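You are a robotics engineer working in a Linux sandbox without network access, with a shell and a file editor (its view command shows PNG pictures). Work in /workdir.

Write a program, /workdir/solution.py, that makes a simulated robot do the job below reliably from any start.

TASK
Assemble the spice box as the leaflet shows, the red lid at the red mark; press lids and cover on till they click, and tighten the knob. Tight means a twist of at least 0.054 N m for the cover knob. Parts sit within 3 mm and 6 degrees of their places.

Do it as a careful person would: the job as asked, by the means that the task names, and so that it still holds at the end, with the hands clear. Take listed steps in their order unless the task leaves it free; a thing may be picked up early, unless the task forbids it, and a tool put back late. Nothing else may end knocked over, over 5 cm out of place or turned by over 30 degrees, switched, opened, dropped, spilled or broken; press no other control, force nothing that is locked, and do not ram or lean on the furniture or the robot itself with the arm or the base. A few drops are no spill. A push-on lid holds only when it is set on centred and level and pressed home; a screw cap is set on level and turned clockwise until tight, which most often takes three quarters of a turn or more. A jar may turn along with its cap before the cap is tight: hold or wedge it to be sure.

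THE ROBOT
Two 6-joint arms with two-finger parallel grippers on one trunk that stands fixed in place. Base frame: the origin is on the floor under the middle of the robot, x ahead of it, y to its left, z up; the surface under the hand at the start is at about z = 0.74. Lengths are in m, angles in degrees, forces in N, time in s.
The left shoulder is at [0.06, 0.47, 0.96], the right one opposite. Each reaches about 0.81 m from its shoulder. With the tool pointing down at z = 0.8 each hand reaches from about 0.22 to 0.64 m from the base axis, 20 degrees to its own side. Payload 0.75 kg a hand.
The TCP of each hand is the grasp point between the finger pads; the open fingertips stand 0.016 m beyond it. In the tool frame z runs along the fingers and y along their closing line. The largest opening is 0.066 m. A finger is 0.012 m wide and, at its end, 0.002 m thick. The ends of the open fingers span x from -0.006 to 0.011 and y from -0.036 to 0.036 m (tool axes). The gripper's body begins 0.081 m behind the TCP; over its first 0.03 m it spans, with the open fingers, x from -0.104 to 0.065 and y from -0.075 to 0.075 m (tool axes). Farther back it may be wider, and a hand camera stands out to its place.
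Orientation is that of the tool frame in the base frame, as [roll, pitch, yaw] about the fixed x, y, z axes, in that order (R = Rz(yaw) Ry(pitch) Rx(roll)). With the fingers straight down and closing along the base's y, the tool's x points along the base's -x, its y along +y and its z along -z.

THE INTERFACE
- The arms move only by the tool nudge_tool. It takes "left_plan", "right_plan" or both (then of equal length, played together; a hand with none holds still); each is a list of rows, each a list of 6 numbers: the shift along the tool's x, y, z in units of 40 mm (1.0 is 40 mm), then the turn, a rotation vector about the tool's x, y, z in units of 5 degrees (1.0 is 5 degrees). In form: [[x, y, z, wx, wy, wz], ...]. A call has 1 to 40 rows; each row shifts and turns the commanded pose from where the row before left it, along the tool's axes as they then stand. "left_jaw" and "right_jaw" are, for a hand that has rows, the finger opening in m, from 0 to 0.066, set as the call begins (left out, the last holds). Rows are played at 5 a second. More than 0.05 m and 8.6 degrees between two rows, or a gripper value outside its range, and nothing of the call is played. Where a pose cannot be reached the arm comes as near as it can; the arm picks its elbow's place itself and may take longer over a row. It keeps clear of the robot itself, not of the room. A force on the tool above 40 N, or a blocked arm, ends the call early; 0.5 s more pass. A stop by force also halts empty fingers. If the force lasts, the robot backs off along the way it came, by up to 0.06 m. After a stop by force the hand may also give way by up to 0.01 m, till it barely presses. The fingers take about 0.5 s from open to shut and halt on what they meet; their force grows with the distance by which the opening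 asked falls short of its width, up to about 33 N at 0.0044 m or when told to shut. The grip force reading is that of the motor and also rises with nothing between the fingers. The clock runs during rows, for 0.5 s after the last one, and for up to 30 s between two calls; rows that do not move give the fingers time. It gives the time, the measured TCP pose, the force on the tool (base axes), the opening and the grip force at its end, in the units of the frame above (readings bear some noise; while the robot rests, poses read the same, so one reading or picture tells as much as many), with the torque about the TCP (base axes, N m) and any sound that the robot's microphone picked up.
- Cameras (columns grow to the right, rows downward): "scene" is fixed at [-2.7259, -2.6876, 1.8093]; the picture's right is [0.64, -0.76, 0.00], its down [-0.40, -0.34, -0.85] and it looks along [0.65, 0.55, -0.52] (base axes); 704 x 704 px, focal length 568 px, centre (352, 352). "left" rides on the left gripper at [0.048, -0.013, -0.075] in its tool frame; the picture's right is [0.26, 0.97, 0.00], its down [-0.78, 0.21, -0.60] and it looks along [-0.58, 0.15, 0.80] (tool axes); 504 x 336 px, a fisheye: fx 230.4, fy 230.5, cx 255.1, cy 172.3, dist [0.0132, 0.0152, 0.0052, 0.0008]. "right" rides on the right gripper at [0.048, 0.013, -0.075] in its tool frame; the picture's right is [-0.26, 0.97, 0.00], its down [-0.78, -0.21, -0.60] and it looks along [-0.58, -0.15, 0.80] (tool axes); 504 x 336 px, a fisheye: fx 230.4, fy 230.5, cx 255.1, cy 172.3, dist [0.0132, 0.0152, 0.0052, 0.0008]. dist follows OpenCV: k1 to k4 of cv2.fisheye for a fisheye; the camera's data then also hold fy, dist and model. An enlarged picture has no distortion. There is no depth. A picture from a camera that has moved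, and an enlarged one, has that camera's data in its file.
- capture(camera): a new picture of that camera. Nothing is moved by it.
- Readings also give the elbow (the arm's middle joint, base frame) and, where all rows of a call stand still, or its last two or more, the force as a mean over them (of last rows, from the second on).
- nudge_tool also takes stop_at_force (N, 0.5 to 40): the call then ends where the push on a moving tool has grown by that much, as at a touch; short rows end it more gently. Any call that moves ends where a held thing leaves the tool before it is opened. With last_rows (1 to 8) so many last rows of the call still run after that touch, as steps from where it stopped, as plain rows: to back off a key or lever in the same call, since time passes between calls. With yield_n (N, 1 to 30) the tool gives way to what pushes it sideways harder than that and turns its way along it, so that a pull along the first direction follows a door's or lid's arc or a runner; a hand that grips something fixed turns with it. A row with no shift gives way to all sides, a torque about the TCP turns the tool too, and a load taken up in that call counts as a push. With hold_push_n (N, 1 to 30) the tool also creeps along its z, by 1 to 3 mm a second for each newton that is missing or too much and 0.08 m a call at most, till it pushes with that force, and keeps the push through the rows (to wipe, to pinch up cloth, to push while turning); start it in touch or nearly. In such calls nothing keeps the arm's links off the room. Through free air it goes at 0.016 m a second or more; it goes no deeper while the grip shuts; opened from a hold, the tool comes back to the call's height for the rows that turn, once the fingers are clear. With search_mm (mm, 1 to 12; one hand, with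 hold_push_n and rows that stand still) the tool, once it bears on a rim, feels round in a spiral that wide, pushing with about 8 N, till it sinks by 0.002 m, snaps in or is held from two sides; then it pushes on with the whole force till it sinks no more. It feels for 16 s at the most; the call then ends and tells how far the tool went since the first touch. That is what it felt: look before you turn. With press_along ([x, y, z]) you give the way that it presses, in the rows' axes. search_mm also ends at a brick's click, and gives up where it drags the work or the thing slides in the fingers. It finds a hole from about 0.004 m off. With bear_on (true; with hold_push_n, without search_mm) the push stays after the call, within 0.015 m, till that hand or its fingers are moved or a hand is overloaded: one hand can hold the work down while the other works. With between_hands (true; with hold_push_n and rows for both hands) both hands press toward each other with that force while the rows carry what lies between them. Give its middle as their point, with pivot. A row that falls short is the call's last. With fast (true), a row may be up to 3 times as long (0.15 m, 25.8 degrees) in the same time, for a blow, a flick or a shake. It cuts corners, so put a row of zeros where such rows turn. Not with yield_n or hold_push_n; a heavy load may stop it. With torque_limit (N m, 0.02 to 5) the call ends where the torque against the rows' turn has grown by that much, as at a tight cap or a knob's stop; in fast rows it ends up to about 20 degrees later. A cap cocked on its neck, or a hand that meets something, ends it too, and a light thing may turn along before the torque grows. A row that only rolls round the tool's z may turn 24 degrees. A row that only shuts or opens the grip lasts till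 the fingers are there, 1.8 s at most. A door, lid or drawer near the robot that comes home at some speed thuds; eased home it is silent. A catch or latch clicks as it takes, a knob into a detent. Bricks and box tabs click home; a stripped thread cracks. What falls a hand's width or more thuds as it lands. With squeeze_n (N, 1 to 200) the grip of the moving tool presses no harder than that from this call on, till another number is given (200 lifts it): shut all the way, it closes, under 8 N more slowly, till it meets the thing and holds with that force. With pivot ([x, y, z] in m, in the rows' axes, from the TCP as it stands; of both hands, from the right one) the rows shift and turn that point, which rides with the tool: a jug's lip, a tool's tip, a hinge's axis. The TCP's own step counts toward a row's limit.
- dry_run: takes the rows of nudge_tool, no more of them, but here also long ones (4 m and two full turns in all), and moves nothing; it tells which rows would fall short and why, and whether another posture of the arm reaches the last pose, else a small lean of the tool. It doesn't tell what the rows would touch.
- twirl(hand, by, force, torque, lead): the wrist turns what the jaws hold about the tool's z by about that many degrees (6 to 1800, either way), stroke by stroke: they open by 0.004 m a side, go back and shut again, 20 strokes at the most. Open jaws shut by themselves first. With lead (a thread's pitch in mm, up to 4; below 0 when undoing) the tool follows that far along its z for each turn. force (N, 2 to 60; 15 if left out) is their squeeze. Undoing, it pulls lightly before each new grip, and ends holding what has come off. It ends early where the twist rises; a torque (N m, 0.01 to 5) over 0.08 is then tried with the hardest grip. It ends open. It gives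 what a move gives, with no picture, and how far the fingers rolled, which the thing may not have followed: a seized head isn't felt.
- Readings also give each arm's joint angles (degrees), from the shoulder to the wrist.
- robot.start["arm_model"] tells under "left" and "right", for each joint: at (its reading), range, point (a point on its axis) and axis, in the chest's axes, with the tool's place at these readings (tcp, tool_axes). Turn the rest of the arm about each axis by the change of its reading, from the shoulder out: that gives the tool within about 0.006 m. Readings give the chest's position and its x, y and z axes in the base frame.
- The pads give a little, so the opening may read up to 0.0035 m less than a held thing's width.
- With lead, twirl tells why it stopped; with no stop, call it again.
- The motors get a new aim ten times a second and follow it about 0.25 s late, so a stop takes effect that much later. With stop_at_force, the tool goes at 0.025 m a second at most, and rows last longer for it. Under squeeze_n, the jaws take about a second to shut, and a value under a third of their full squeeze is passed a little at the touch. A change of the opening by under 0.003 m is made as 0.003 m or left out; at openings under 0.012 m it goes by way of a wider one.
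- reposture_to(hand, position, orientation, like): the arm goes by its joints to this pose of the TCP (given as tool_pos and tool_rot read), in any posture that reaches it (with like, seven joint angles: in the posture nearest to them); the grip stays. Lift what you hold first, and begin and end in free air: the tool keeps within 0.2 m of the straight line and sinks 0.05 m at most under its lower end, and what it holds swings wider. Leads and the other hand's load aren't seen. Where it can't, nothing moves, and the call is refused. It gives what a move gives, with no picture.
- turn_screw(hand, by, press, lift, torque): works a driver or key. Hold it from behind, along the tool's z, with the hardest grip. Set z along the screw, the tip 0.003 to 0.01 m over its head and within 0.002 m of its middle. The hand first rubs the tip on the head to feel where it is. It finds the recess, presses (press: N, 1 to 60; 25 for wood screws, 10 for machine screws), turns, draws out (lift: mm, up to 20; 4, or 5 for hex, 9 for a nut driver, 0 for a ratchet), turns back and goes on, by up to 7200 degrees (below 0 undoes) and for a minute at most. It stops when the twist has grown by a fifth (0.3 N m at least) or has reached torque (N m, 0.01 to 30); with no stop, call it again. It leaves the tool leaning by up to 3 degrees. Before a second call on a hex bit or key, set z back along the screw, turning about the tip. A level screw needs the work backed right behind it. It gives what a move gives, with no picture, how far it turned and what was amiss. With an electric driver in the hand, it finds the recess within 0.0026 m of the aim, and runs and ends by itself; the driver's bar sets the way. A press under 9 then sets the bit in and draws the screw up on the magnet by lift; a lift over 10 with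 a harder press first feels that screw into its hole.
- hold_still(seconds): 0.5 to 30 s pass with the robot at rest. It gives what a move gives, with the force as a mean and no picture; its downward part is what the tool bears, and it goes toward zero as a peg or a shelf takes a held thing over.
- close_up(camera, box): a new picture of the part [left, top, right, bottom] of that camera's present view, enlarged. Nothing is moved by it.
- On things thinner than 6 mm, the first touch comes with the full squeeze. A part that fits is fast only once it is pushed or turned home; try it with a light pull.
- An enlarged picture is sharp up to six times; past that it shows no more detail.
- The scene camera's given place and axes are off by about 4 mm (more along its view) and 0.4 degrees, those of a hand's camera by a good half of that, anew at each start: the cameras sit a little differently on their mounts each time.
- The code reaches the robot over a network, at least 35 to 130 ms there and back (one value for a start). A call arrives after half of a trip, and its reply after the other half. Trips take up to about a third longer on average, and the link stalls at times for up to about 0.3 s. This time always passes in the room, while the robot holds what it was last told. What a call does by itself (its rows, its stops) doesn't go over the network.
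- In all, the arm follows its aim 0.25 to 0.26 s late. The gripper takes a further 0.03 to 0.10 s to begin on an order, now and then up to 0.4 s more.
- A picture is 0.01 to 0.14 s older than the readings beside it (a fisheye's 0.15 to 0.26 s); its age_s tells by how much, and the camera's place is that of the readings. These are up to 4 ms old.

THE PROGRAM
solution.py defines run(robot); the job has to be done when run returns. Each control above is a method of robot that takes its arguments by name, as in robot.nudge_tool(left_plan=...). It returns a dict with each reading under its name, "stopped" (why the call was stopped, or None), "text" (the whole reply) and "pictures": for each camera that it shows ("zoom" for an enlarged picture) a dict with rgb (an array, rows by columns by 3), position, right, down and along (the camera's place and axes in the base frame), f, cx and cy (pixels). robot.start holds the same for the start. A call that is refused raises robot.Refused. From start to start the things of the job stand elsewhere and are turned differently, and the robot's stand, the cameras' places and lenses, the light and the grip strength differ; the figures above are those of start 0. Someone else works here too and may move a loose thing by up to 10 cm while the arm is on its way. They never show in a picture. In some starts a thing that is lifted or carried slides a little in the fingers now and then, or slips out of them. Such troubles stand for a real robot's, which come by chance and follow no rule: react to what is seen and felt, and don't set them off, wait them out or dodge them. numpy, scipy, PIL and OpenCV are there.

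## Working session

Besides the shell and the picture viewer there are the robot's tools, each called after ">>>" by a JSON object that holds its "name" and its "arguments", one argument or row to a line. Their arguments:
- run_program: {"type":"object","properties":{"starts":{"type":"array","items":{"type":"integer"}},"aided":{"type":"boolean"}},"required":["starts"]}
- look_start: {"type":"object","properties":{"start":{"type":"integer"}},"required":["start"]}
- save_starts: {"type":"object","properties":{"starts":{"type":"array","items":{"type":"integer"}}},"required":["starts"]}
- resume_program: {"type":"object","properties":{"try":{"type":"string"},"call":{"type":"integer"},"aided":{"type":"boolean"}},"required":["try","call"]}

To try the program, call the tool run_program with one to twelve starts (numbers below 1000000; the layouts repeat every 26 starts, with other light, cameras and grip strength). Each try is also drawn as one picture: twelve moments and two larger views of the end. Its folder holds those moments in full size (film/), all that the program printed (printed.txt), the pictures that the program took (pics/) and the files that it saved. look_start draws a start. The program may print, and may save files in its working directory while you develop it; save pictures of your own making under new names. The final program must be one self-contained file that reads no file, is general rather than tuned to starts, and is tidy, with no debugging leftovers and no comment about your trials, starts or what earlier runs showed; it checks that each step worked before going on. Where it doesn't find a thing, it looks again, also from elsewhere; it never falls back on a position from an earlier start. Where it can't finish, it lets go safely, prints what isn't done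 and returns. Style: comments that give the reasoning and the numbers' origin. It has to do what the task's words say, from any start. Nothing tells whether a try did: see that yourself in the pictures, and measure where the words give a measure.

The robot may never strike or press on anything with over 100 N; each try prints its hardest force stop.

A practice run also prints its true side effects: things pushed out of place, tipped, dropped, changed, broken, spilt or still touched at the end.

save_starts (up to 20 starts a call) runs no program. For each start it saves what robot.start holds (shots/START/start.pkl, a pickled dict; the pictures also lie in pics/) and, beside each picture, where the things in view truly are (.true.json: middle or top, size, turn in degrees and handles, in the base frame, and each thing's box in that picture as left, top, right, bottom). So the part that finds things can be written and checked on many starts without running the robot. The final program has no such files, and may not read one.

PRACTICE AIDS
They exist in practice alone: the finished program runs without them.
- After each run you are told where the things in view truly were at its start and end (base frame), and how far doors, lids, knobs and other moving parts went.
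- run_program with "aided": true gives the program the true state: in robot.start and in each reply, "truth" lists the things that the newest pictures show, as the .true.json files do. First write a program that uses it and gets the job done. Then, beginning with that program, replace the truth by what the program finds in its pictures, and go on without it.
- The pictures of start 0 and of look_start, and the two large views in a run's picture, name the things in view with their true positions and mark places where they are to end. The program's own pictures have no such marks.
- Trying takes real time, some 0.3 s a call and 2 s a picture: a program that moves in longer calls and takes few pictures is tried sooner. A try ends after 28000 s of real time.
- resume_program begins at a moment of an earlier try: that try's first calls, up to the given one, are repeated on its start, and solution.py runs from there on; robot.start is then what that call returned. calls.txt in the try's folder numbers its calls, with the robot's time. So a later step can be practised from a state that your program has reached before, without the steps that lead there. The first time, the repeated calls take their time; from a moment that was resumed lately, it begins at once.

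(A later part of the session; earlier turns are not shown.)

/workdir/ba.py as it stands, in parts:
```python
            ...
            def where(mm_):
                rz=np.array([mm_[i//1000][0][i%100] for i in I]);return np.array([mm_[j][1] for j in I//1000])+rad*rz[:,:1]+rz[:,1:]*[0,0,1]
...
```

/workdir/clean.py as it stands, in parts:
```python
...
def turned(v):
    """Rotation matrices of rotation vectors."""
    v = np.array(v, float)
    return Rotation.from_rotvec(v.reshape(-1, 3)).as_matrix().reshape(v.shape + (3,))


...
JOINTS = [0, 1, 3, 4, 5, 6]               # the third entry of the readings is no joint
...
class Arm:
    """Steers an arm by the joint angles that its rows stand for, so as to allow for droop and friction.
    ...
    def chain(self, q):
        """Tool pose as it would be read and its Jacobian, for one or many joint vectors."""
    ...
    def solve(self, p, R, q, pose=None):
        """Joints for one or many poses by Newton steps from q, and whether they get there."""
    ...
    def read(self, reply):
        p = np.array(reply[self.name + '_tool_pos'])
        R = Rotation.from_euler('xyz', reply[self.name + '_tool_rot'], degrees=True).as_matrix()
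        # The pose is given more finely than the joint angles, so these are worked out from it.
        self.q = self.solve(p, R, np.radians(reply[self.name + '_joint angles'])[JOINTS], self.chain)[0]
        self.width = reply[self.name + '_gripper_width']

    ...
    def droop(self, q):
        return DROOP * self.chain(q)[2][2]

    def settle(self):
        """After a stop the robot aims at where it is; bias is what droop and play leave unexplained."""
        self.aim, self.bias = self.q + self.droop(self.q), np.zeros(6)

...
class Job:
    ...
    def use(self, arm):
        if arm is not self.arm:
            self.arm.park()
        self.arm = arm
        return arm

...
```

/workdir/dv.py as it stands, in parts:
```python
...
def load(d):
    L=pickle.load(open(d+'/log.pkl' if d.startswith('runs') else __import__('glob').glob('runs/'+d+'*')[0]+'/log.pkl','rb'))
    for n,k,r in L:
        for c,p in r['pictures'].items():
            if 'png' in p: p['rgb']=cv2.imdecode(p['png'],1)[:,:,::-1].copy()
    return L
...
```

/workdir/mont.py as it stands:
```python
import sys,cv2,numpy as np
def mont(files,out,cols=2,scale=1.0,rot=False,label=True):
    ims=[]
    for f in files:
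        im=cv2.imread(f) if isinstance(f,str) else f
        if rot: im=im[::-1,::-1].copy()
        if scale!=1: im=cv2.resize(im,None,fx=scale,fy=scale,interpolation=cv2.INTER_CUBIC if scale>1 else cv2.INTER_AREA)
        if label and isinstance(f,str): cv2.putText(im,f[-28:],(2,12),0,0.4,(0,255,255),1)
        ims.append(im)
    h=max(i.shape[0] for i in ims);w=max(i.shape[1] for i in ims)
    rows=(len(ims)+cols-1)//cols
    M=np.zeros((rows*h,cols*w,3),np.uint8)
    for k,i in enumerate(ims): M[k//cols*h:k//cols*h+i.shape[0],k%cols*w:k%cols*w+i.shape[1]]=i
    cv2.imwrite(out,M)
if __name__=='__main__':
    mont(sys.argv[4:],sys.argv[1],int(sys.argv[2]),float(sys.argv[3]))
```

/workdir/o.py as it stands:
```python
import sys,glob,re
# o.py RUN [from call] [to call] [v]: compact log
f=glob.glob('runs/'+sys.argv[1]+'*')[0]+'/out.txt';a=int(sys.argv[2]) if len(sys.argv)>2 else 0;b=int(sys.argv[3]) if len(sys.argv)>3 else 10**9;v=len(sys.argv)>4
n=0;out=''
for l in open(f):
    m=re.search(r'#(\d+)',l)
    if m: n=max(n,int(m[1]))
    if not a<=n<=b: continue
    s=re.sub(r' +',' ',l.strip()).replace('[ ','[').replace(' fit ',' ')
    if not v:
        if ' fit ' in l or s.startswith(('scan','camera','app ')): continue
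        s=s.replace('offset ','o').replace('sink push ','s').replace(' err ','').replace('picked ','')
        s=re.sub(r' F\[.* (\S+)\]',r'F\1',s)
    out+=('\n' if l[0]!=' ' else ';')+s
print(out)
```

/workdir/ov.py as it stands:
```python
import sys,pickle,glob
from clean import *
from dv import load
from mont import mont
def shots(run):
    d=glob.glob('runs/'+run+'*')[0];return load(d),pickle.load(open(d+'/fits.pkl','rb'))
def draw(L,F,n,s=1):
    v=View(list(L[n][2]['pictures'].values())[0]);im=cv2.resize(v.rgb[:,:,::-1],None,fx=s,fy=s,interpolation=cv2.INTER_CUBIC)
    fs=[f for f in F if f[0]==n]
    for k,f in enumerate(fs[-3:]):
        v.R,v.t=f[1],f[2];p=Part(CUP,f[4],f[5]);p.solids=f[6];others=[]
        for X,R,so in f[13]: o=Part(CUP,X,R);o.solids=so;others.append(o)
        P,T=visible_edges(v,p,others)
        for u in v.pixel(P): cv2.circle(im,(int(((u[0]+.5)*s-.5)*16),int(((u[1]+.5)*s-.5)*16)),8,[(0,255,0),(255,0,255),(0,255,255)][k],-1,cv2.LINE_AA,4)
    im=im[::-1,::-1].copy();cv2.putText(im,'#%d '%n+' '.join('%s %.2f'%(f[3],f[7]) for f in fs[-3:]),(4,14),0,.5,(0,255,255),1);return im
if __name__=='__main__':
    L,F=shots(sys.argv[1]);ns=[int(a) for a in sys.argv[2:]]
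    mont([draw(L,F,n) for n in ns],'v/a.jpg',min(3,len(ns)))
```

```bash
cd /workdir && python3 o.py 029_start0 455 500 v | cut -c1-6000; python3 o.py 029_start5 440 2000 | cut -c1-2500
```

```text
;#455 tin 0.48 d[0.3 0.0 0.1] lean[-0.2 -0.2] T[-1 -1 0];#455 knob 0.59 d[0.1 0.2 -0.2] lean[-0.2 -0.4];#455 knob 0.57 d[0.0 0.0 0.0] lean[-0.2 -0.4];offset [0.7 0.3 0.9];sink push 0 err [0.5 0.2 0.9] F[-0.8 -2.1 2.8];#459 tin 0.47 d[0.3 0.5 -0.1] lean[-0.2 -0.2] T[-1 -1 0];#459 knob 0.47 d[0.7 0.1 0.6] lean[0.3 1.1];#462 tin 0.49 d[-0.1 0.6 -0.2] lean[-0.3 -0.5] T[-1 -1 0];#462 knob 0.58 d[0.7 0.6 2.4] lean[-0.3 0.2];knob height 70.0;app [-0.1 -0.1 1.8] trim [11 -21 54 -1 21 -11] q [53 52 41 0 86 3] way [1 1];#464 tin 0.49 d[0.2 0.2 -0.0] lean[-0.3 -0.4] T[-2 -1 0];#464 knob 0.55 d[0.8 0.5 2.5] lean[-0.2 0.1];knob height 70.1;sink push 0 err [-0.7 -0.0 -0.7] F[0.1 0.4 1.7];roll -153 J6 -149 M 0.05 p [402.0 10.8 844.8];#469 stopped in row 3 (left hand): the torque grew by the amount asked; the commanded pose is now the measured one stopped in row 3 (left hand): the torque grew by the amount asked; the commanded pose is now the measured one;roll 290 J6 -142 M 0.07 p [398.3 10.6 844.5];roll -7 J6 -150 M 0.07 p [398.9 10.8 844.7];#473 stopped in row 6 (left hand): the torque grew by the amount asked; the commanded pose is now the measured one stopped in row 6 (left hand): the torque grew by the amount asked; the commanded pose is now the measured one;roll 20 J6 -143 M 0.06 p [398.7 10.8 845.2];#476 tin 0.48 d[-2.9 0.2 0.4] lean[-0.4 0.1] T[-2 -2 0];#476 knob 0.61 d[0.3 0.7 2.7] lean[0.3 -0.1];knob height 70.3
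tightening the knob: the knob is not tight;#480 tin 0.52 d[-0.1 3.5 0.8] lean[-0.3 -0.2] T[-1 -1 1];#480 tin 0.52 d[-0.1 2.3 0.8] lean[-0.3 -0.2] T[-1 -1 1];#481 tin 0.52 d[0.2 0.0 -0.3] lean[-0.3 -0.4] T[-1 -1 0]
SURVEY #481;scan #482 left
SURVEYED #483 missing [];#485 tin 0.49 d[-1.3 -0.2 -0.2] lean[-0.2 -0.4] T[-2 -1 0];#485 knob 0.58 d[0.5 1.0 2.3] lean[-0.2 0.0];knob height 69.9;app [-2.0 1.0 -5.1] trim [3 -30 -6 0 45 8] q [54 52 43 0 85 3] way [1 1];#487 tin 0.48 d[0.2 0.6 -0.2] lean[-0.2 -0.3] T[-2 -1 0];#487 knob 0.54 d[0.5 0.8 2.4] lean[-0.2 0.2];knob height 70.0;app [-2.6 3.0 -11.1] trim [2 -36 -80 -1 86 12] q [54 52 44 0 84 3] way [1 1];#489 tin 0.48 d[0.2 0.5 0.2] lean[-0.1 -0.3] T[-2 -1 0];#489 knob 0.53 d[0.4 0.9 2.7] lean[-0.2 0.2];knob height 70.4;app [0.7 -0.6 4.8] trim [2 -22 -70 2 80 18] q [54 51 42 -1 85 3] way [1 1];#491 tin 0.48 d[0.4 0.4 -0.0] lean[-0.2 -0.4] T[-2 -1 0];#491 knob 0.58 d[0.5 0.9 2.5] lean[-0.2 0.1];knob height 70.1;sink push 0 err [-0.9 -0.5 1.8] F[-2.2 5.0 0.8];roll -153 J6 -149 M 0.02 p [400.2 8.8 854.0];roll 290 J6 140 M -0.02 p [400.9 9.2 853.9];roll -290 J6 -149 M 0.08 p [398.3 9.6 852.3];roll 290 J6 140 M -0.04 p [400.6 11.3 854.1];roll -290 J6 -149 M 0.04 p [399.9 8.9 854.7];roll 290 J6 140 M -0.01 p [400.1 8.9 855.1];roll -290 J6 -149 M 0.07 p [399.3 9.3 852.8];roll 290 J6 140 M -0.05 p [400.4 9.7 854.0];roll -290 J6 -149 M 0.04 p [398.9 9.9 853.1];roll 290 J6 140 M -0.01 p [399.8 9.4 853.5];roll -290 J6 -150 M 0.05 p [399.3 8.7 852.8];roll 290 J6 139 M -0.08 p [399.6 9.4 854.2];roll -290 J6 -150 M 0.03 p [398.7 9.1 854.5];roll 290 J6 139 M -0.08 p [399.9 9.7 854.6];roll -290 J6 -149 M 0.02 p [398.4 9.5 853.0];roll 290 J6 140 M -0.05 p [399.9 10.2 853.5];roll -290 J6 -149 M 0.03 p [399.1 10.2 852.2];roll 290 J6 140 M -0.07 p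 [399.5 10.1 852.0];roll -290 J6 -149 M 0.03 p [399.4 8.8 853.1];roll 290 J6 140 M -0.05 p [399.6 9.2 855.2];roll -290 J6 -149 M 0.04 p [398.9 9.9 851.4];roll 290 J6 140 M -0.06 p [400.6 9.9 853.6];roll -290 J6 -149 M 0.06 p [399.5 10.6 850.6];roll 290 J6 140 M -0.05 p [399.5 9.6 852.4];roll -290 J6 -149 M 0.07 p [399.7 8.2 852.3];roll 290 J6 140 M -0.05 p [398.9 8.1 852.7];roll -290 J6 -149 M 0.03 p [398.4 8.6 852.2];roll 290 J6 140 M -0.05 p [399.6 8.8 852.8]
tightening the knob: the knob is not tight
;w28.1 held [11.1 -0.1 30.9];o[-1.9 1.0 30.3];o[0.8 0.1 6.2];s0[0.2 -0.4 1.3]F1.5;o[0.1 -0.1 1.3];s0[0.1 -0.3 0.3]F5.4;knob height 69.7;knob height 69.9;s0[-0.5 -1.2 0.8]F1.9;roll -148 J6 -149 M 0.03 p [426.0 49.1 849.2];#463 stopped in row 3 (left hand): the torque grew by the amount asked; the commanded pose is now the measured one stopped in row 3 (left hand): the torque grew by the amount asked; the commanded pose is now the measured one;roll 290 J6 -144 M 0.02 p [424.9 48.3 849.2];roll -6 J6 -150 M 0.05 p [425.1 47.9 848.7];#467 stopped in row 5 (left hand): the torque grew by the amount asked; the commanded pose is now the measured one stopped in row 5 (left hand): the torque grew by the amount asked; the commanded pose is now the measured one;roll 20 J6 -143 M 0.04 p [424.7 48.7 849.0];knob height 69.5
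tightening the knob: the knob is not tight
SURVEY #475
SURVEYED #477 missing [];knob height 69.4;knob height 69.3;s0[-1.5 -1.4 -0.3]F1.0;roll -148 J6 -149 M 0.02 p [423.7 48.1 851.0];roll 290 J6 140 M -0.08 p [425.3 50.1 850.8];roll -290 J6 -149 M 0.01 p [424.3 48.0 850.1];roll 290 J6 140 M -0.03 p [424.6 48.6 850.1];roll -290 J6 -149 M 0.04 p [424.1 48.3 850.3];roll 290 J6 140 M -0.06 p [424.7 48.5 850.3];roll -290 J6 -149 M 0.07 p [423.3 48.5 849.9];roll 290 J6 140 M -0.05 p [424.5 49.0 849.9];roll -290 J6 -149 M 0.00 p [424.3 48.1 850.2];roll 290 J6 140 M -0.04 p [424.5 48.1 850.2];roll -290 J6 -149 M 0.03 p [423.3 48.1 849.9];roll 290 J6 140 M 0.00 p [424.4 48.9 850.2];roll -290 J6 -149 M 0.03 p [423.5 48.6 850.7];roll 290 J6 140 M -0.06 p [424.6 48.9 850.5];roll -290 J6 -149 M 0.01 p [424.3 48.4 849.9];roll 290 J6 140 M -0.06 p [424.0 48.6 850.3];roll -290 J6 -149 M 0.01 p [423.4 48.0 849.0];roll 290 J6 140 M -0.02 p [424.3 48.5 849.0];roll -290 J6 -149 M 0.09 p [423.9 47.7 848.3];roll 290 J6 140 M -0.04 p [424.4 48.0 849.2];roll -290 J6 -149 M 0.09 p [424.4 47.9 848.8];roll 290 J6 140 M -0.03 p [424.5 47.9 849.3];roll -290 J6 -149 M 0.04 p [423.0 48.6 848.1];roll 290 J6 140 M -0.09 p [424.0 48.9 849.0];roll -290 J6 -149 M 0.06 p [424.2 47.8 847.9];roll 290 J6 140 M -0.05 p [424.2 47.8 847.9];roll -290 J6 -150 M 0.07 p [423.5 47.7 847.8];roll 290 J6 140 M -0.04 p [424.2 48.7 848.5]
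tightening the knob: the knob is not tight
SURVEY #545
SURVEYED #547 missing [];knob height 69.7;knob height 69.7;knob height 69.9;knob height 69.8;knob height 69.8;s0[-0.6 -1.2 0.4]F1.9;roll -148 J6 -150 M 0.06 p [421.7 48.5 851.6];roll 290 J6 139 M -0.05 p [422.5 51.4 850.7];roll -290 J6 -149 M 0.07 p [422.5 48.6 850.4];roll 290 J6 140 M -0.02 p [422.1 48.4 850.4];roll -290 J6 -149 M 0.09 p [421.4 48.9 849.4];roll 290 J6 140 M -0.05 p [421.9 49.1 849.6];roll -290 J6 -149 M 0.08 p [421.4 48.8 849.4];roll 290 J6 140 M -0.02 p [421.9 48.8 850.1];roll -290 J6 -149 M 0.02 p [421.2 48.5 847.8];roll 290 J6 140 M -0.05 p [422.0 48.4 849.3];roll -290 J6 -149 M 0.05 p [420.7 49.3 848.6];roll 290 J6 140 M -0.04 p [421.6 49.3 849.0];roll -290 J6 -149 M 0.02 p [421.0 49.3 847.2];roll 290 J6 140 M -0.02 p [421.6 50.3 847.5];roll -290 J6 -150 M 0.00 p [420.9 49.2 847.6];roll 290 J6 140 M -0.06 p [422.2 49.4 850.1];roll -290 J6 -149 M 0.05 p [422.0 48.3 849.0];roll 290 J6 140 M -0.05 p [421.2 48.3 849.8];roll -290 J6 -149 M 0.06 p [420.9 48.4 849.7];roll 290 J6 139 M -0.09 p [421.5 48.5 850.0];roll -290 J6 -150 M 0.09 p [420.5 48.3 848.5];roll 290 J6 140 M -0.05 p [421.1 48.9 849.2];roll -290 J6 -149 M 0.03 p [420.5 48.9 848.8];roll 290 J6 140 M 0.00 p [421.5 48.8 849.8];roll -290 J6 -149 M 0.00 p [421.1 48.5 848.7];roll 290 J6 140 M -0.02 p [421.2 48.0 848.7];roll -290 J6 -149 M 0.07 p [420.5 47.9 847.8];roll 290 J6 140 M -0.06 p [421.5 48.8 849.5]
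tightening the knob: the knob is not tight
SURVEY #621
SURVEYED #623 missing [];knob height 69.7;knob height 70.1;knob height 69.8;knob height 69.8;knob height 69.8;knob height 69.6;s0[-0.6 -0.2 -1.5]F1.6;roll -148 J6 -149 M 0.02 p [418.8 50.2 850.6];roll 290 J6 140 M -0.06 p [419.5 52.5 850.5];roll -290 J6 -149 M 0.04 p [417.5 50.9 849.1];roll 290 J6 140 M -0.03 p [419.3 51.0 849.6];roll -290 J6 -149 M 0.03 p [417.9 50.4 849.5];roll 290 J6 140 M -0.06 p [419.2 51.0 849.5];roll -290 J6 -149 M 0.03 p [418.0 50.6 849.0];roll 290 J6 140 M -0.08 p [419.2 50.7 849.1];roll -290 J6 -149 M 0.01 p [418.0 50.2 848.9];roll 290 J6 140 M -0.02 p [419.1 51.1 849.7];roll -290 J6 -149 M 0.03 p [418.5 50.2 849.2];roll 290 J6 140 M -0.07 p [419.4 49.7 849.1];roll -290 J6 -149 M 0.05 p [417.6 50.7 846.8];roll 290 J6 140 M -0.07 p [418.9 51.2 849.6];roll -290 J6 -149 M 0.03 p [418.5 50.0 847.8];roll 290 J6 140 M -0.03 p [418.7 49.8 848.2];roll -290 J6 -149 M 0.07 p [418.1 50.1 847.5];roll 290 J6 140 M -0.02 p [418.3 50.3 848.7];roll -290 J6 -149 M 0.06 p [417.9 50.3 847.6];roll 290 J6 140 M -0.05 p [418.5 50.7 847.9];roll -290 J6 -149 M 0.03 p [418.1 50.0 847.5];roll 290 J6 140 M -0.05 p [418.7 50.8 848.7];roll -290 J6 -149 M 0.06 p [417.6 51.0 847.4];roll 290 J6 140 M -0.05 p [418.6 50.0 848.0];roll -290 J6 -149 M 0.05 p [418.0 49.6 847.0];roll 290 J6 140 M -0.08 p [418.0 51.4 847.1];roll -290 J6 -149 M 0.03 p [418.9 50.2 847.1];roll 290 J6 140 M -0.04 p [417.9 49.8 848.9]
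tightening the knob: the knob is not tight
SURVEY #699
SURVEYED #701 missing []
Traceback (most recent call last):;File "solution.py", line 1308, in run;try: _run(L);~~~~^^^;File "solution.py", line 1241, in run;Job(robot).run();~~~~~~~~~~~~~~^^;File "solution.py", line 1235, in run;raise Trouble(f'{name} is not done')
<run_path>.Trouble: tightening the knob is not done
calls 701 cpu 89
```

```bash
cd /workdir && cat dv.py && python3 - <<'E'
from dv import load
import numpy as np
L=load('runs/029_start0')
for n in list(range(462,476))+list(range(491,510))+list(range(575,600)):
    nm,k,d=L[n]
    if nm=='nudge_tool':
        print(n,len(k['left_plan']),k.get('left_jaw'),k.get('torque_limit'),d['left_tool_pos'],d['left_tool_rot'],d['left_gripper_width'],d['left_grasp_force'],d['left_force'],d['left_wrist_torque'])
E
cat e.py | head -60; grep -n "torque_limit" *.py | grep -v "^solution\|^clean" | head
```

```text
import numpy as np, cv2, pickle
from scipy.spatial.transform import Rotation as Rot
np.set_printoptions(suppress=True,linewidth=160,precision=4)
def load(d):
    L=pickle.load(open(d+'/log.pkl' if d.startswith('runs') else __import__('glob').glob('runs/'+d+'*')[0]+'/log.pkl','rb'))
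    for n,k,r in L:
        for c,p in r['pictures'].items():
            if 'png' in p: p['rgb']=cv2.imdecode(p['png'],1)[:,:,::-1].copy()
    return L
def camR(p):
    M=np.array([p['right'],p['down'],p['along']]).T
    u,s,v=np.linalg.svd(M);return u@v
def proj(p,X):
    X=np.asarray(X,float)
    if 'dist' in p:
        r=np.hypot(X[...,0],X[...,1])+1e-12;t=np.arctan2(r,X[...,2]);k=p['dist'];t2=t*t
        d=t*(1+t2*(k[0]+t2*(k[1]+t2*(k[2]+t2*k[3]))))/r
        return np.stack([p['cx']-.5+p['f']*d*X[...,0],p['cy']-.5+p['fy']*d*X[...,1]],-1)
    return np.stack([p['cx']-.5+p['f']*X[...,0]/X[...,2],p['cy']-.5+p['f']*X[...,1]/X[...,2]],-1)
def circ(c,r,n=72):
    a=np.linspace(0,2*np.pi,n,endpoint=False)
    return np.array(c)+r*np.stack([np.cos(a),np.sin(a),0*a],1)
def draw(im,p,R,t,X,col,s=1):
    uv=proj(p,(X-t)@R)
    for u in uv:
        if abs(u).max()<5000: cv2.circle(im,(int(round(((u[0]+.5)*s-.5)*16)),int(round(((u[1]+.5)*s-.5)*16))),10,col,-1,cv2.LINE_AA,4)
463 8 None None [0.4029, 0.0077, 0.8788] [179.9, 0.8, 129.5] 0.0495 0.0 [0.2, 0.0, 1.9] [0.06, 0.02, -0.05]
465 10 None None [0.4021, 0.0074, 0.8523] [179.9, 0.2, 129.6] 0.0495 0.0 [0.1, 0.4, 1.7] [-0.01, 0.07, -0.05]
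466 4 0.045 None [0.4019, 0.0073, 0.8516] [179.9, 0.1, 129.6] 0.0444 0.1 [-1.0, 2.2, 1.3] [0.04, 0.06, -0.03]
467 8 None None [0.4007, 0.0092, 0.8443] [-179.6, 0.0, -23.0] 0.0444 0.1 [2.9, -4.3, 0.3] [0.08, 0.06, 0.05]
468 4 0.0 None [0.4007, 0.0094, 0.8442] [-179.5, 0.0, -23.2] 0.0251 33.3 [-0.7, 2.5, -0.1] [-0.05, -0.03, 0.03]
469 30 None 0.1 [0.397, 0.009, 0.844] [-179.4, 0.6, -16.3] 0.0251 32.8 [-5.1, 4.6, -0.2] [-0.16, -0.1, 0.07]
470 4 0.045 None [0.3979, 0.0087, 0.844] [-179.4, 0.4, -16.4] 0.0451 0.0 [0.2, -0.5, -0.3] [0.03, 0.07, 0.05]
471 1 None None [0.3976, 0.0092, 0.8442] [-179.3, 0.6, -23.5] 0.0451 0.1 [-3.7, 5.2, -0.8] [-0.07, 0.02, 0.07]
472 4 0.0 None [0.3978, 0.009, 0.8443] [-179.3, 0.5, -23.8] 0.0255 33.1 [-1.5, 0.2, -0.4] [-0.03, 0.06, 0.08]
473 11 None 0.1 [0.3974, 0.0092, 0.8447] [-179.3, 0.5, -16.9] 0.0255 33.5 [-5.4, 5.5, -0.3] [-0.06, -0.03, 0.06]
474 4 0.05 None [0.3983, 0.0088, 0.8435] [-179.4, 0.2, -16.9] 0.0506 0.1 [3.2, -4.4, -0.1] [0.02, 0.04, -0.03]
475 6 None None [0.3965, 0.0103, 0.8773] [-179.1, 0.8, -16.8] 0.0506 0.1 [1.0, -0.8, -2.4] [-0.03, -0.08, 0.03]
492 10 None None [0.3985, 0.0069, 0.8551] [179.8, 0.5, 129.2] 0.0506 0.1 [-2.2, 5.0, 0.8] [-0.02, 0.03, 0.01]
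493 4 0.045 None [0.3991, 0.0064, 0.8549] [179.7, 0.8, 129.2] 0.0455 0.1 [1.1, -1.9, 2.1] [0.04, 0.08, -0.05]
494 8 None None [0.3989, 0.0072, 0.8535] [-179.8, -0.5, -22.9] 0.0455 0.1 [0.1, -0.9, 0.5] [0.02, 0.01, 0.02]
495 4 0.0 None [0.3993, 0.0074, 0.8533] [-179.8, -0.7, -23.3] 0.0283 33.3 [4.9, -4.7, 4.6] [0.06, 0.12, -0.02]
496 30 None 0.1 [0.3996, 0.0076, 0.8534] [-179.2, 0.0, -93.8] 0.0283 32.8 [3.9, -3.1, 4.0] [0.05, 0.03, -0.02]
497 4 0.045 None [0.3979, 0.0084, 0.8534] [-179.7, 0.2, -93.6] 0.0453 0.1 [-3.2, 5.4, -1.1] [-0.02, -0.06, -0.05]
498 15 None None [0.397, 0.008, 0.8518] [-179.8, -0.1, -23.1] 0.0453 0.1 [-4.3, 5.7, -0.2] [-0.06, -0.04, 0.08]
499 4 0.0 None [0.3975, 0.0081, 0.8527] [-179.6, -0.1, -23.5] 0.0276 32.9 [-3.9, 6.0, -0.1] [-0.09, 0.01, 0.02]
500 30 None 0.1 [0.3993, 0.0097, 0.8536] [-179.5, 0.4, -94.2] 0.0276 33.3 [1.9, -2.2, 7.0] [0.2, 0.12, -0.04]
501 4 0.045 None [0.3985, 0.009, 0.854] [-179.7, 0.2, -94.0] 0.0444 0.1 [-5.1, 7.3, 0.2] [0.0, -0.05, -0.02]
502 15 None None [0.3986, 0.0073, 0.8542] [-179.7, -0.3, -23.0] 0.0444 0.1 [-5.3, 7.7, -0.6] [-0.03, -0.06, 0.04]
503 4 0.0 None [0.3989, 0.0075, 0.8543] [-179.6, -0.4, -23.3] 0.0283 33.1 [-3.2, 6.5, -0.3] [-0.02, -0.01, 0.05]
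504 30 None 0.1 [0.3988, 0.0073, 0.8546] [-179.3, -0.1, -93.8] 0.0283 33.6 [1.0, -1.2, 0.9] [0.09, 0.08, -0.01]
505 4 0.045 None [0.3982, 0.008, 0.8546] [-179.5, 0.1, -93.6] 0.0453 0.1 [-3.7, 5.9, 0.8] [-0.1, -0.01, -0.08]
506 15 None None [0.398, 0.0077, 0.8523] [-179.7, -0.4, -23.2] 0.0453 0.1 [-2.8, 5.2, -0.8] [-0.05, -0.02, 0.07]
507 4 0.0 None [0.3975, 0.0078, 0.8527] [-179.6, -0.3, -23.7] 0.0274 33.0 [-4.4, 6.5, -0.3] [-0.02, 0.02, 0.04]
508 30 None 0.1 [0.3991, 0.0081, 0.8535] [-179.4, 0.1, -94.2] 0.0274 32.3 [-0.4, 3.1, 1.2] [-0.01, 0.0, -0.05]
509 4 0.045 None [0.3991, 0.008, 0.8534] [-179.3, 0.1, -94.0] 0.0453 0.0 [0.3, -0.3, 0.9] [-0.01, 0.08, -0.03]
575 4 0.0 None [0.3972, 0.0067, 0.8515] [-179.6, -0.3, -23.9] 0.0276 33.1 [-3.5, 4.4, -1.0] [-0.09, -0.05, 0.06]
576 30 None 0.1 [0.3975, 0.0067, 0.8522] [-179.5, 0.2, -94.3] 0.0276 33.2 [-1.9, 3.6, 0.6] [0.01, 0.02, -0.02]
577 4 0.045 None [0.3971, 0.0072, 0.8521] [-179.6, 0.3, -94.2] 0.0444 0.1 [-3.5, 5.7, -0.5] [-0.03, -0.01, -0.02]
578 15 None None [0.3959, 0.0084, 0.8465] [-179.5, 0.0, -23.5] 0.0444 0.1 [-3.4, 5.1, -0.5] [-0.03, -0.02, 0.08]
579 4 0.0 None [0.3957, 0.008, 0.8468] [-179.4, -0.1, -23.9] 0.026 33.6 [-1.7, 2.0, -0.6] [0.02, 0.04, 0.04]
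580 30 None 0.1 [0.398, 0.0067, 0.8503] [-179.2, 0.1, -94.3] 0.026 32.9 [3.4, -4.9, 3.9] [0.09, 0.02, -0.05]
581 4 0.045 None [0.3973, 0.0069, 0.8502] [-179.5, 0.1, -94.0] 0.0451 0.2 [0.2, -1.6, 1.0] [0.05, 0.06, -0.05]
582 15 None None [0.3966, 0.0074, 0.8488] [-179.5, -0.2, -23.1] 0.0451 0.1 [-4.4, 5.5, 0.1] [-0.07, -0.04, 0.01]
583 4 0.0 None [0.3968, 0.0076, 0.8495] [-179.4, -0.2, -23.7] 0.0046 33.4 [-3.9, 5.7, 0.3] [-0.06, 0.03, 0.0]
584 30 None 0.1 [0.3971, 0.0069, 0.8492] [-179.6, 0.4, -94.6] 0.0046 33.4 [-0.8, 2.9, -1.7] [-0.08, -0.12, -0.16]
585 4 0.045 None [0.3969, 0.007, 0.8492] [-179.6, 0.4, -94.0] 0.0444 0.1 [-1.7, 2.2, -0.6] [-0.07, -0.01, -0.04]
586 15 None None [0.3971, 0.0061, 0.8499] [-179.6, -0.4, -23.5] 0.0444 0.1 [0.6, 0.3, -0.2] [0.08, 0.03, 0.06]
587 4 0.0 None [0.3981, 0.0064, 0.8497] [-179.6, -0.6, -23.9] 0.0046 32.7 [1.2, 0.0, 2.0] [0.01, 0.04, 0.06]
588 30 None 0.1 [0.3965, 0.0049, 0.8488] [-179.3, 0.1, -95.1] 0.0048 33.1 [5.3, -6.2, 1.7] [0.05, -0.01, -0.09]
589 4 0.045 None [0.3962, 0.0057, 0.8477] [-179.3, 0.3, -94.2] 0.0449 0.1 [4.2, -4.5, 0.9] [0.04, 0.09, -0.03]
590 15 None None [0.3955, 0.0065, 0.848] [-179.4, -0.2, -23.8] 0.0449 0.1 [-2.9, 3.9, -0.1] [-0.04, -0.03, 0.07]
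591 4 0.0 None [0.3959, 0.0071, 0.8479] [-179.2, -0.1, -24.2] 0.0046 32.9 [-3.9, 6.8, 0.3] [-0.19, -0.03, 0.06]
592 30 None 0.1 [0.3958, 0.0083, 0.8478] [-179.7, 0.7, -94.8] 0.0048 33.3 [-2.2, 3.9, 0.6] [0.05, -0.04, -0.12]
593 4 0.045 None [0.396, 0.0081, 0.8479] [-179.6, 0.6, -94.6] 0.0449 0.0 [-1.3, 2.5, 0.3] [0.02, 0.07, -0.05]
594 15 None None [0.3968, 0.0066, 0.8495] [-179.5, -0.4, -23.2] 0.0449 0.1 [-0.1, 0.8, 0.3] [0.04, -0.03, 0.01]
595 4 0.0 None [0.3957, 0.0063, 0.8535] [-179.4, -0.3, -23.5] 0.0 25.1 [-4.6, 6.1, -0.6] [-0.05, -0.03, 0.0]
596 4 0.038 None [0.397, 0.0053, 0.8521] [-179.6, -0.8, -23.5] 0.038 0.1 [3.0, -4.0, -0.3] [0.02, 0.03, -0.03]
597 6 None None [0.3963, 0.006, 0.8852] [-179.4, -0.5, -23.5] 0.038 0.1 [1.3, -0.5, -2.2] [-0.07, -0.02, 0.0]
598 35 None None [0.3982, 0.1075, 0.9298] [179.6, 6.3, 133.5] 0.038 0.1 [2.7, -3.8, -0.7] [-0.01, -0.04, -0.04]

def run(robot):
    j=Job(robot);r,l=j.arms
    for a in j.arms: a.park()
    a=l;D=[]
    def ok(X,R):
        p0,R0,_=a.chain(a.q)
        poses=[(p0,R0),*a.route((p0,R0),(X+.12*UP,R),4),(X,R)]
        rows=[np.r_[A[1].T@(B[0]-A[0])/.04,np.degrees(turn_of(A[1].T@B[1]))/5].tolist() for A,B in zip(poses[:-1],poses[1:])]
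        return 'body' not in robot._r.dry_run(left_plan=rows)['text']
    for z in (.765,.79,.82):
      for tilt in (-10,0,15,30):
        row=[]
        for head in (0,-45,-90,-135):
            R=yawed(head)@turned([0,-np.radians(tilt),0])@DOWN;lo,hi=.12,.34
            for i in range(6):
                m=(lo+hi)/2
                if ok(np.array([m,.15,z]),R): hi=m
                else: lo=m
            row.append(round(hi*1000));D.append((z,tilt,head,hi))
        print('Trunk',z,tilt,row)
    _pk.dump(D,open('trunk.pkl','wb'))
```

```bash
cd /workdir && python3 ov.py 029_start0 459 464 476 491 559 604
```

```text
(no output)
```

View /workdir/v/a.jpg

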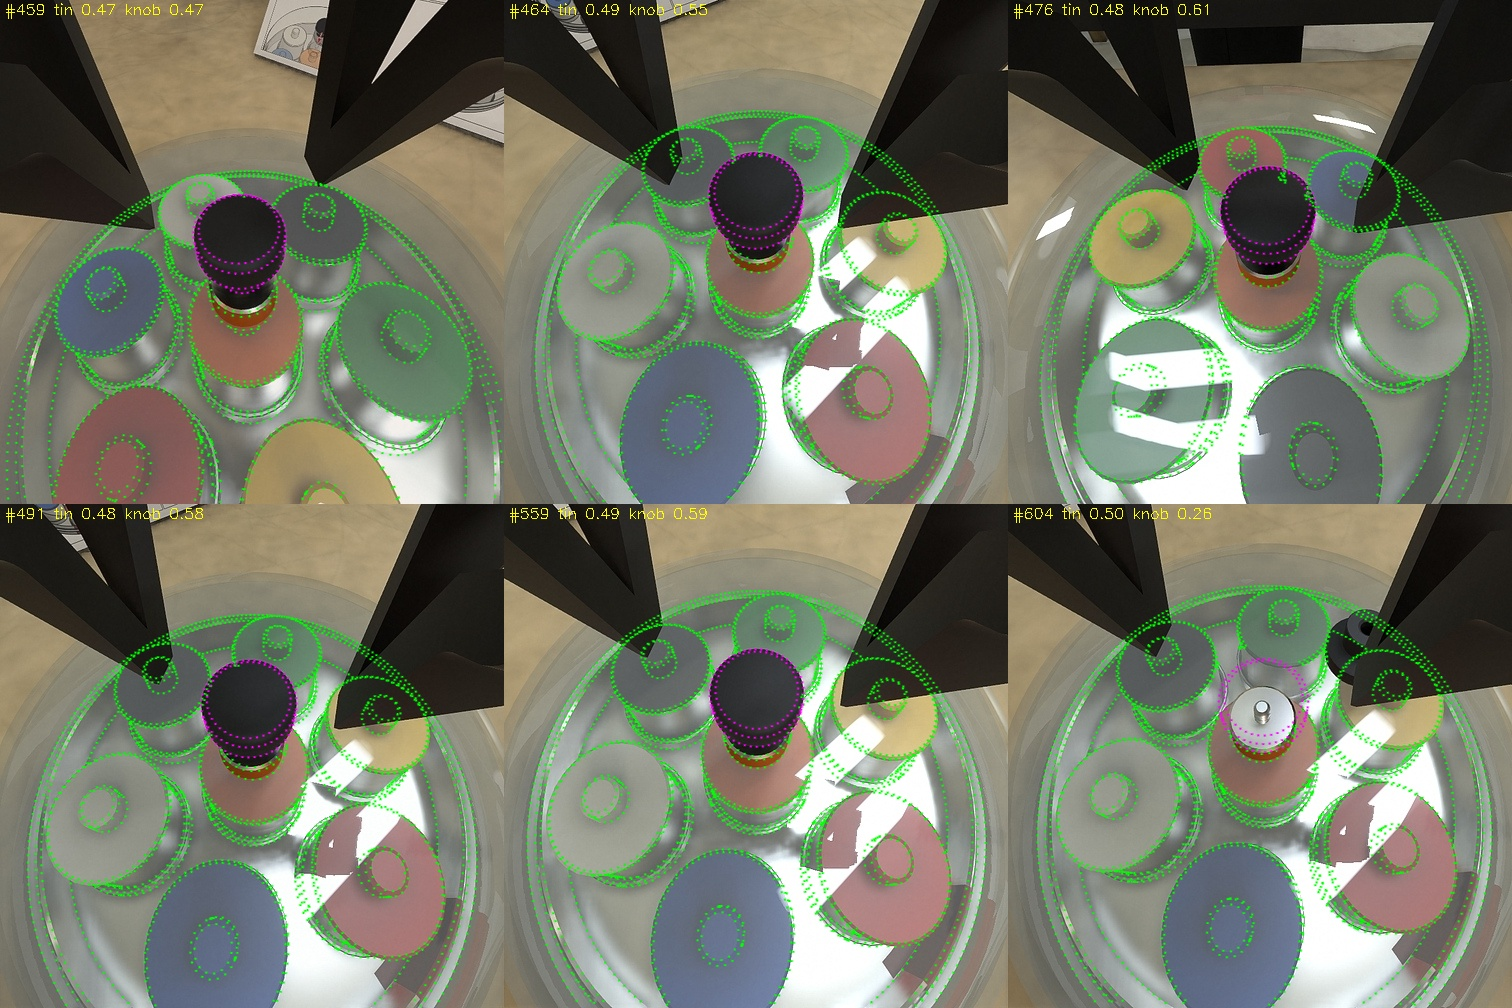

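```bash
cd /workdir && cat > t29.py <<'E'
import sys
from dv import load
from clean import *
L=load(sys.argv[1]);name=sys.argv[2];a,b=int(sys.argv[3]),int(sys.argv[4])
class R_: start=L[0][2]
import pickle
st=pickle.load(open('shots/0/start.pkl','rb'))
R_.start=dict(L[0][2]);R_.start['pictures']=st['pictures']
arm=Arm(R_,name)
np.set_printoptions(precision=2,suppress=True,linewidth=200)
for n,(nm,k,d) in enumerate(L[:b]):
    if nm!='nudge_tool': continue
    q0=arm.q.copy();arm.read(d)
    if name+'_plan' not in k:
        continue
    p,R,_=arm.chain(arm.aim);q=arm.aim;Q=[]
    for row in k[name+'_plan']:
        p=p+R@np.array(row[:3])*.04;R=R@turned(np.radians(np.array(row[3:])*5));q=arm.solve(p,R,q,arm.chain)[0];Q.append(q)
    arm.aim=q
    if n>=a: print(n,len(Q),'t%.1f'%d['clock'],'q',np.degrees(arm.q),'lag',np.degrees(arm.aim-arm.q-arm.droop(arm.q)),'rd',(np.array(d[name+'_joint angles'])[JOINTS]-np.degrees(arm.q))[1:3],'z%.1f'%(d[name+'_tool_pos'][2]*1000),d['stopped'] and 'STOP')
    if d['stopped'] or 'out of reach' in d['text']: arm.settle()
E
python3 t29.py runs/029_start0 left 459 506
```

```text
461 22 t691.4 q [53.72 51.72 36.75 -0.74 90.5   2.67] lag [ 0.07 -0.53  1.54 -0.06 -0.94 -0.03] rd [-0.12  0.35] z907.3 None
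463 8 t694.2 q [53.49 52.22 41.23 -0.13 85.79  2.95] lag [ 0.41  0.2   1.49  0.07 -0.29  0.18] rd [-0.02  0.07] z878.8 None
465 10 t697.2 q [53.56 53.78 43.32 -0.1  82.75  3.13] lag [ 0.47 -0.25  2.16 -0.25 -0.99  0.18] rd [-0.08  0.18] z852.3 None
466 4 t698.8 q [53.58 53.92 43.19 -0.1  82.84  3.14] lag [ 0.45 -0.39  2.29 -0.25 -1.08  0.16] rd [-0.12  0.31] z851.6 None
467 8 t701.0 q [  53.65   53.79   44.85   -0.37   81.53 -149.34] lag [ 0.38 -0.26  0.62  0.01  0.23 -0.5 ] rd [ 0.01 -0.05] z844.3 None
468 4 t702.5 q [  53.67   53.8    44.85   -0.45   81.57 -149.51] lag [ 0.36 -0.27  0.62  0.1   0.19 -0.33] rd [ 0.   -0.05] z844.2 None
469 30 t703.6 q [  53.88   53.87   44.75   -0.13   82.18 -142.45] lag [  0.15  -0.35   0.72  -0.22  -0.43 282.61] rd [ 0.03 -0.05] z844.0 STOP
470 4 t705.2 q [  53.87   53.94   44.61   -0.26   82.1  -142.54] lag [ 0.01 -0.07  0.14  0.12  0.09  0.09] rd [-0.04  0.09] z844.0 None
471 1 t706.0 q [  53.88   53.96   44.54   -0.32   82.33 -149.62] lag [-0.01 -0.09  0.21  0.19 -0.15 -0.29] rd [-0.06  0.16] z844.2 None
472 4 t707.5 q [  53.9    53.94   44.55   -0.38   82.25 -149.9 ] lag [-0.02 -0.07  0.2   0.24 -0.06 -0.01] rd [-0.04  0.05] z844.3 None
473 11 t709.7 q [  53.89   53.83   44.68   -0.28   82.27 -143.02] lag [-0.01  0.04  0.07  0.15 -0.08 13.11] rd [-0.03  0.12] z844.7 STOP
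474 4 t711.3 q [  53.87   53.83   44.92   -0.39   81.73 -143.02] lag [ 0.01  0.01 -0.24  0.1   0.53 -0.01] rd [-0.03  0.08] z843.5 None
475 6 t713.1 q [  53.89   52.56   40.87   -0.26   87.71 -142.95] lag [ 0.   -0.82 -1.32 -0.03  0.65 -0.07] rd [ 0.04 -0.07] z877.3 None
477 4 t715.0 q [  53.92   52.17   40.75   -0.48   87.26 -143.  ] lag [-0.03 -0.42 -1.19  0.2   1.1  -0.02] rd [0.03 0.05] z881.8 None
478 6 t716.8 q [  53.88   52.12   32.11   -0.4    95.39 -143.01] lag [ 0.01  0.92 -0.94  0.07  0.46 -0.02] rd [-0.22  0.39] z927.5 None
479 34 t724.2 q [47.19 25.92 79.41 -0.4  68.81  0.89] lag [-0.19 -0.77  0.2  -0.1   0.2   0.57] rd [-0.02  0.09] z925.7 None
482 4 t727.3 q [47.41 25.76 79.61 -0.32 69.37  1.17] lag [ 0.21 -0.95  0.37  0.16  0.34  0.6 ] rd [-0.06  0.09] z925.8 None
484 8 t730.3 q [53.85 50.37 39.04 -0.39 89.05  3.41] lag [ 0.08  0.27  0.03 -0.2  -0.05  0.25] rd [ 0.03 -0.04] z908.8 None
486 8 t733.0 q [54.01 51.89 43.12 -0.5  84.95  3.01] lag [0.28 0.35 0.18 0.15 0.26 0.37] rd [ 0.01 -0.02] z872.2 None
488 10 t736.0 q [53.93 51.88 44.34 -0.48 84.15  3.13] lag [ 0.27  0.21 -1.5   0.14  1.23  0.44] rd [ 0.02 -0.04] z866.0 None
490 10 t739.1 q [53.91 51.36 42.24 -0.55 85.36  3.1 ] lag [ 0.28  0.65 -0.13  0.21  0.45  0.52] rd [-0.16  0.26] z882.1 None
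492 10 t742.1 q [53.92 52.71 44.84 -0.22 82.    3.1 ] lag [ 0.28  0.41  0.14 -0.1   0.01  0.58] rd [-0.01  0.06] z855.1 None
493 4 t743.5 q [53.94 52.63 45.03 -0.34 81.59  3.14] lag [ 0.26  0.49 -0.05  0.02  0.42  0.54] rd [ 0.07 -0.13] z854.9 None
494 8 t745.7 q [  53.94   52.91   44.77   -0.45   81.96 -148.94] lag [ 0.25  0.21  0.21  0.14  0.06 -0.52] rd [-0.11  0.23] z853.5 None
495 4 t747.2 q [  53.93   52.74   45.14   -0.55   81.58 -149.33] lag [ 0.26  0.38 -0.16  0.24  0.43 -0.13] rd [ 0.06 -0.04] z853.3 None
496 30 t754.2 q [ 53.91  52.73  45.14  -0.59  81.58 140.15] lag [ 0.28  0.39 -0.16  0.27  0.43  0.39] rd [-0.03  0.06] z853.4 None
497 4 t755.8 q [ 53.92  52.73  45.13  -0.33  82.06 140.32] lag [ 0.28  0.38 -0.15  0.01 -0.05  0.22] rd [-0.03  0.07] z853.4 None
498 15 t759.4 q [  53.98   52.8    45.31   -0.24   81.87 -149.13] lag [ 0.22  0.32 -0.34 -0.07  0.14 -0.64] rd [ 0.   -0.01] z851.8 None
499 4 t761.0 q [  53.99   52.94   44.86   -0.42   82.27 -149.5 ] lag [ 0.2   0.17  0.11  0.1  -0.26 -0.28] rd [-0.14  0.24] z852.7 None
500 30 t769.6 q [ 53.82  52.67  45.21  -0.61  82.06 139.66] lag [ 0.37  0.44 -0.23  0.3  -0.05  0.56] rd [-0.07  0.09] z853.6 None
501 4 t771.2 q [ 53.83  52.66  45.16  -0.33  82.11 139.83] lag [ 0.36  0.46 -0.18  0.01 -0.1   0.39] rd [-0.06  0.14] z854.0 None
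502 15 t774.8 q [  53.95   53.05   44.36   -0.43   82.45 -149.03] lag [ 0.24  0.07  0.62  0.12 -0.43 -0.58] rd [-0.15  0.34] z854.2 None
503 4 t776.4 q [  53.97   53.01   44.42   -0.57   82.39 -149.3 ] lag [ 0.23  0.11  0.55  0.25 -0.37 -0.31] rd [-0.11  0.18] z854.3 None
504 30 t785.4 q [ 53.95  52.58  45.18  -0.45  81.67 140.17] lag [ 0.25  0.54 -0.21  0.13  0.35  0.23] rd [-0.08  0.22] z854.6 None
505 4 t786.9 q [ 53.95  52.61  45.14  -0.42  81.97 140.36] lag [ 0.25  0.51 -0.16  0.1   0.04  0.03] rd [-0.11  0.26] z854.6 None
```

```bash
cd /workdir && cat > t30.py <<'E'
import sys,pickle
from dv import load
from clean import *
import matplotlib;matplotlib.use('Agg');import matplotlib.pyplot as plt
st=pickle.load(open('shots/0/start.pkl','rb'))
D=[]
for run in sys.argv[1:]:
  L=pickle.load(open('runs/'+run+'/log.pkl','rb'))
  class R_: start=dict(L[0][2])
  R_.start['pictures']=st['pictures']
  for name in ('left','right'):
    arm=Arm(R_,name);stops=0
    for n,(nm,k,d) in enumerate(L):
        if nm!='nudge_tool': continue
        q0=arm.q.copy();arm.read(d)
        if name+'_plan' not in k: continue
        p,R,_=arm.chain(arm.aim);q=arm.aim;Q=[q]
        for row in k[name+'_plan']:
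            p=p+R@np.array(row[:3])*.04;R=R@turned(np.radians(np.array(row[3:])*5));q=arm.solve(p,R,q,arm.chain)[0];Q.append(q)
        arm.aim=q;Q=np.array(Q)
        step=norm(np.diff(arm.chain(Q)[0],axis=0),axis=1)
        if d['stopped'] or 'out of reach' in d['text']: break
        if step.max()>1e-4 and d[name+'_force'][2]<5: D.append([n,step[-3:].max(),*np.degrees(arm.q),*np.degrees(arm.aim-arm.q-arm.droop(arm.q))])
D=np.array(D);pickle.dump(D,open('lag.pkl','wb'))
f,ax=plt.subplots(2,2,figsize=(14,8))
for a,j in zip(ax.ravel(),(1,2,4,0)):
    a.scatter(D[:,4],D[:,8+j],c=np.where(D[:,1]>.007,'r','b'),s=6);a.set_title('lag J%d vs elbow'%(j+1));a.grid()
plt.tight_layout();plt.savefig('v/a.png',dpi=80)
E
python3 t30.py 029_start0 029_start5 025_start0 025_start3
```

```text
Traceback (most recent call last):
  File "/workdir/t30.py", line 4, in <module>
    import matplotlib;matplotlib.use('Agg');import matplotlib.pyplot as plt
    ^^^^^^^^^^^^^^^^^
ModuleNotFoundError: No module named 'matplotlib'
```

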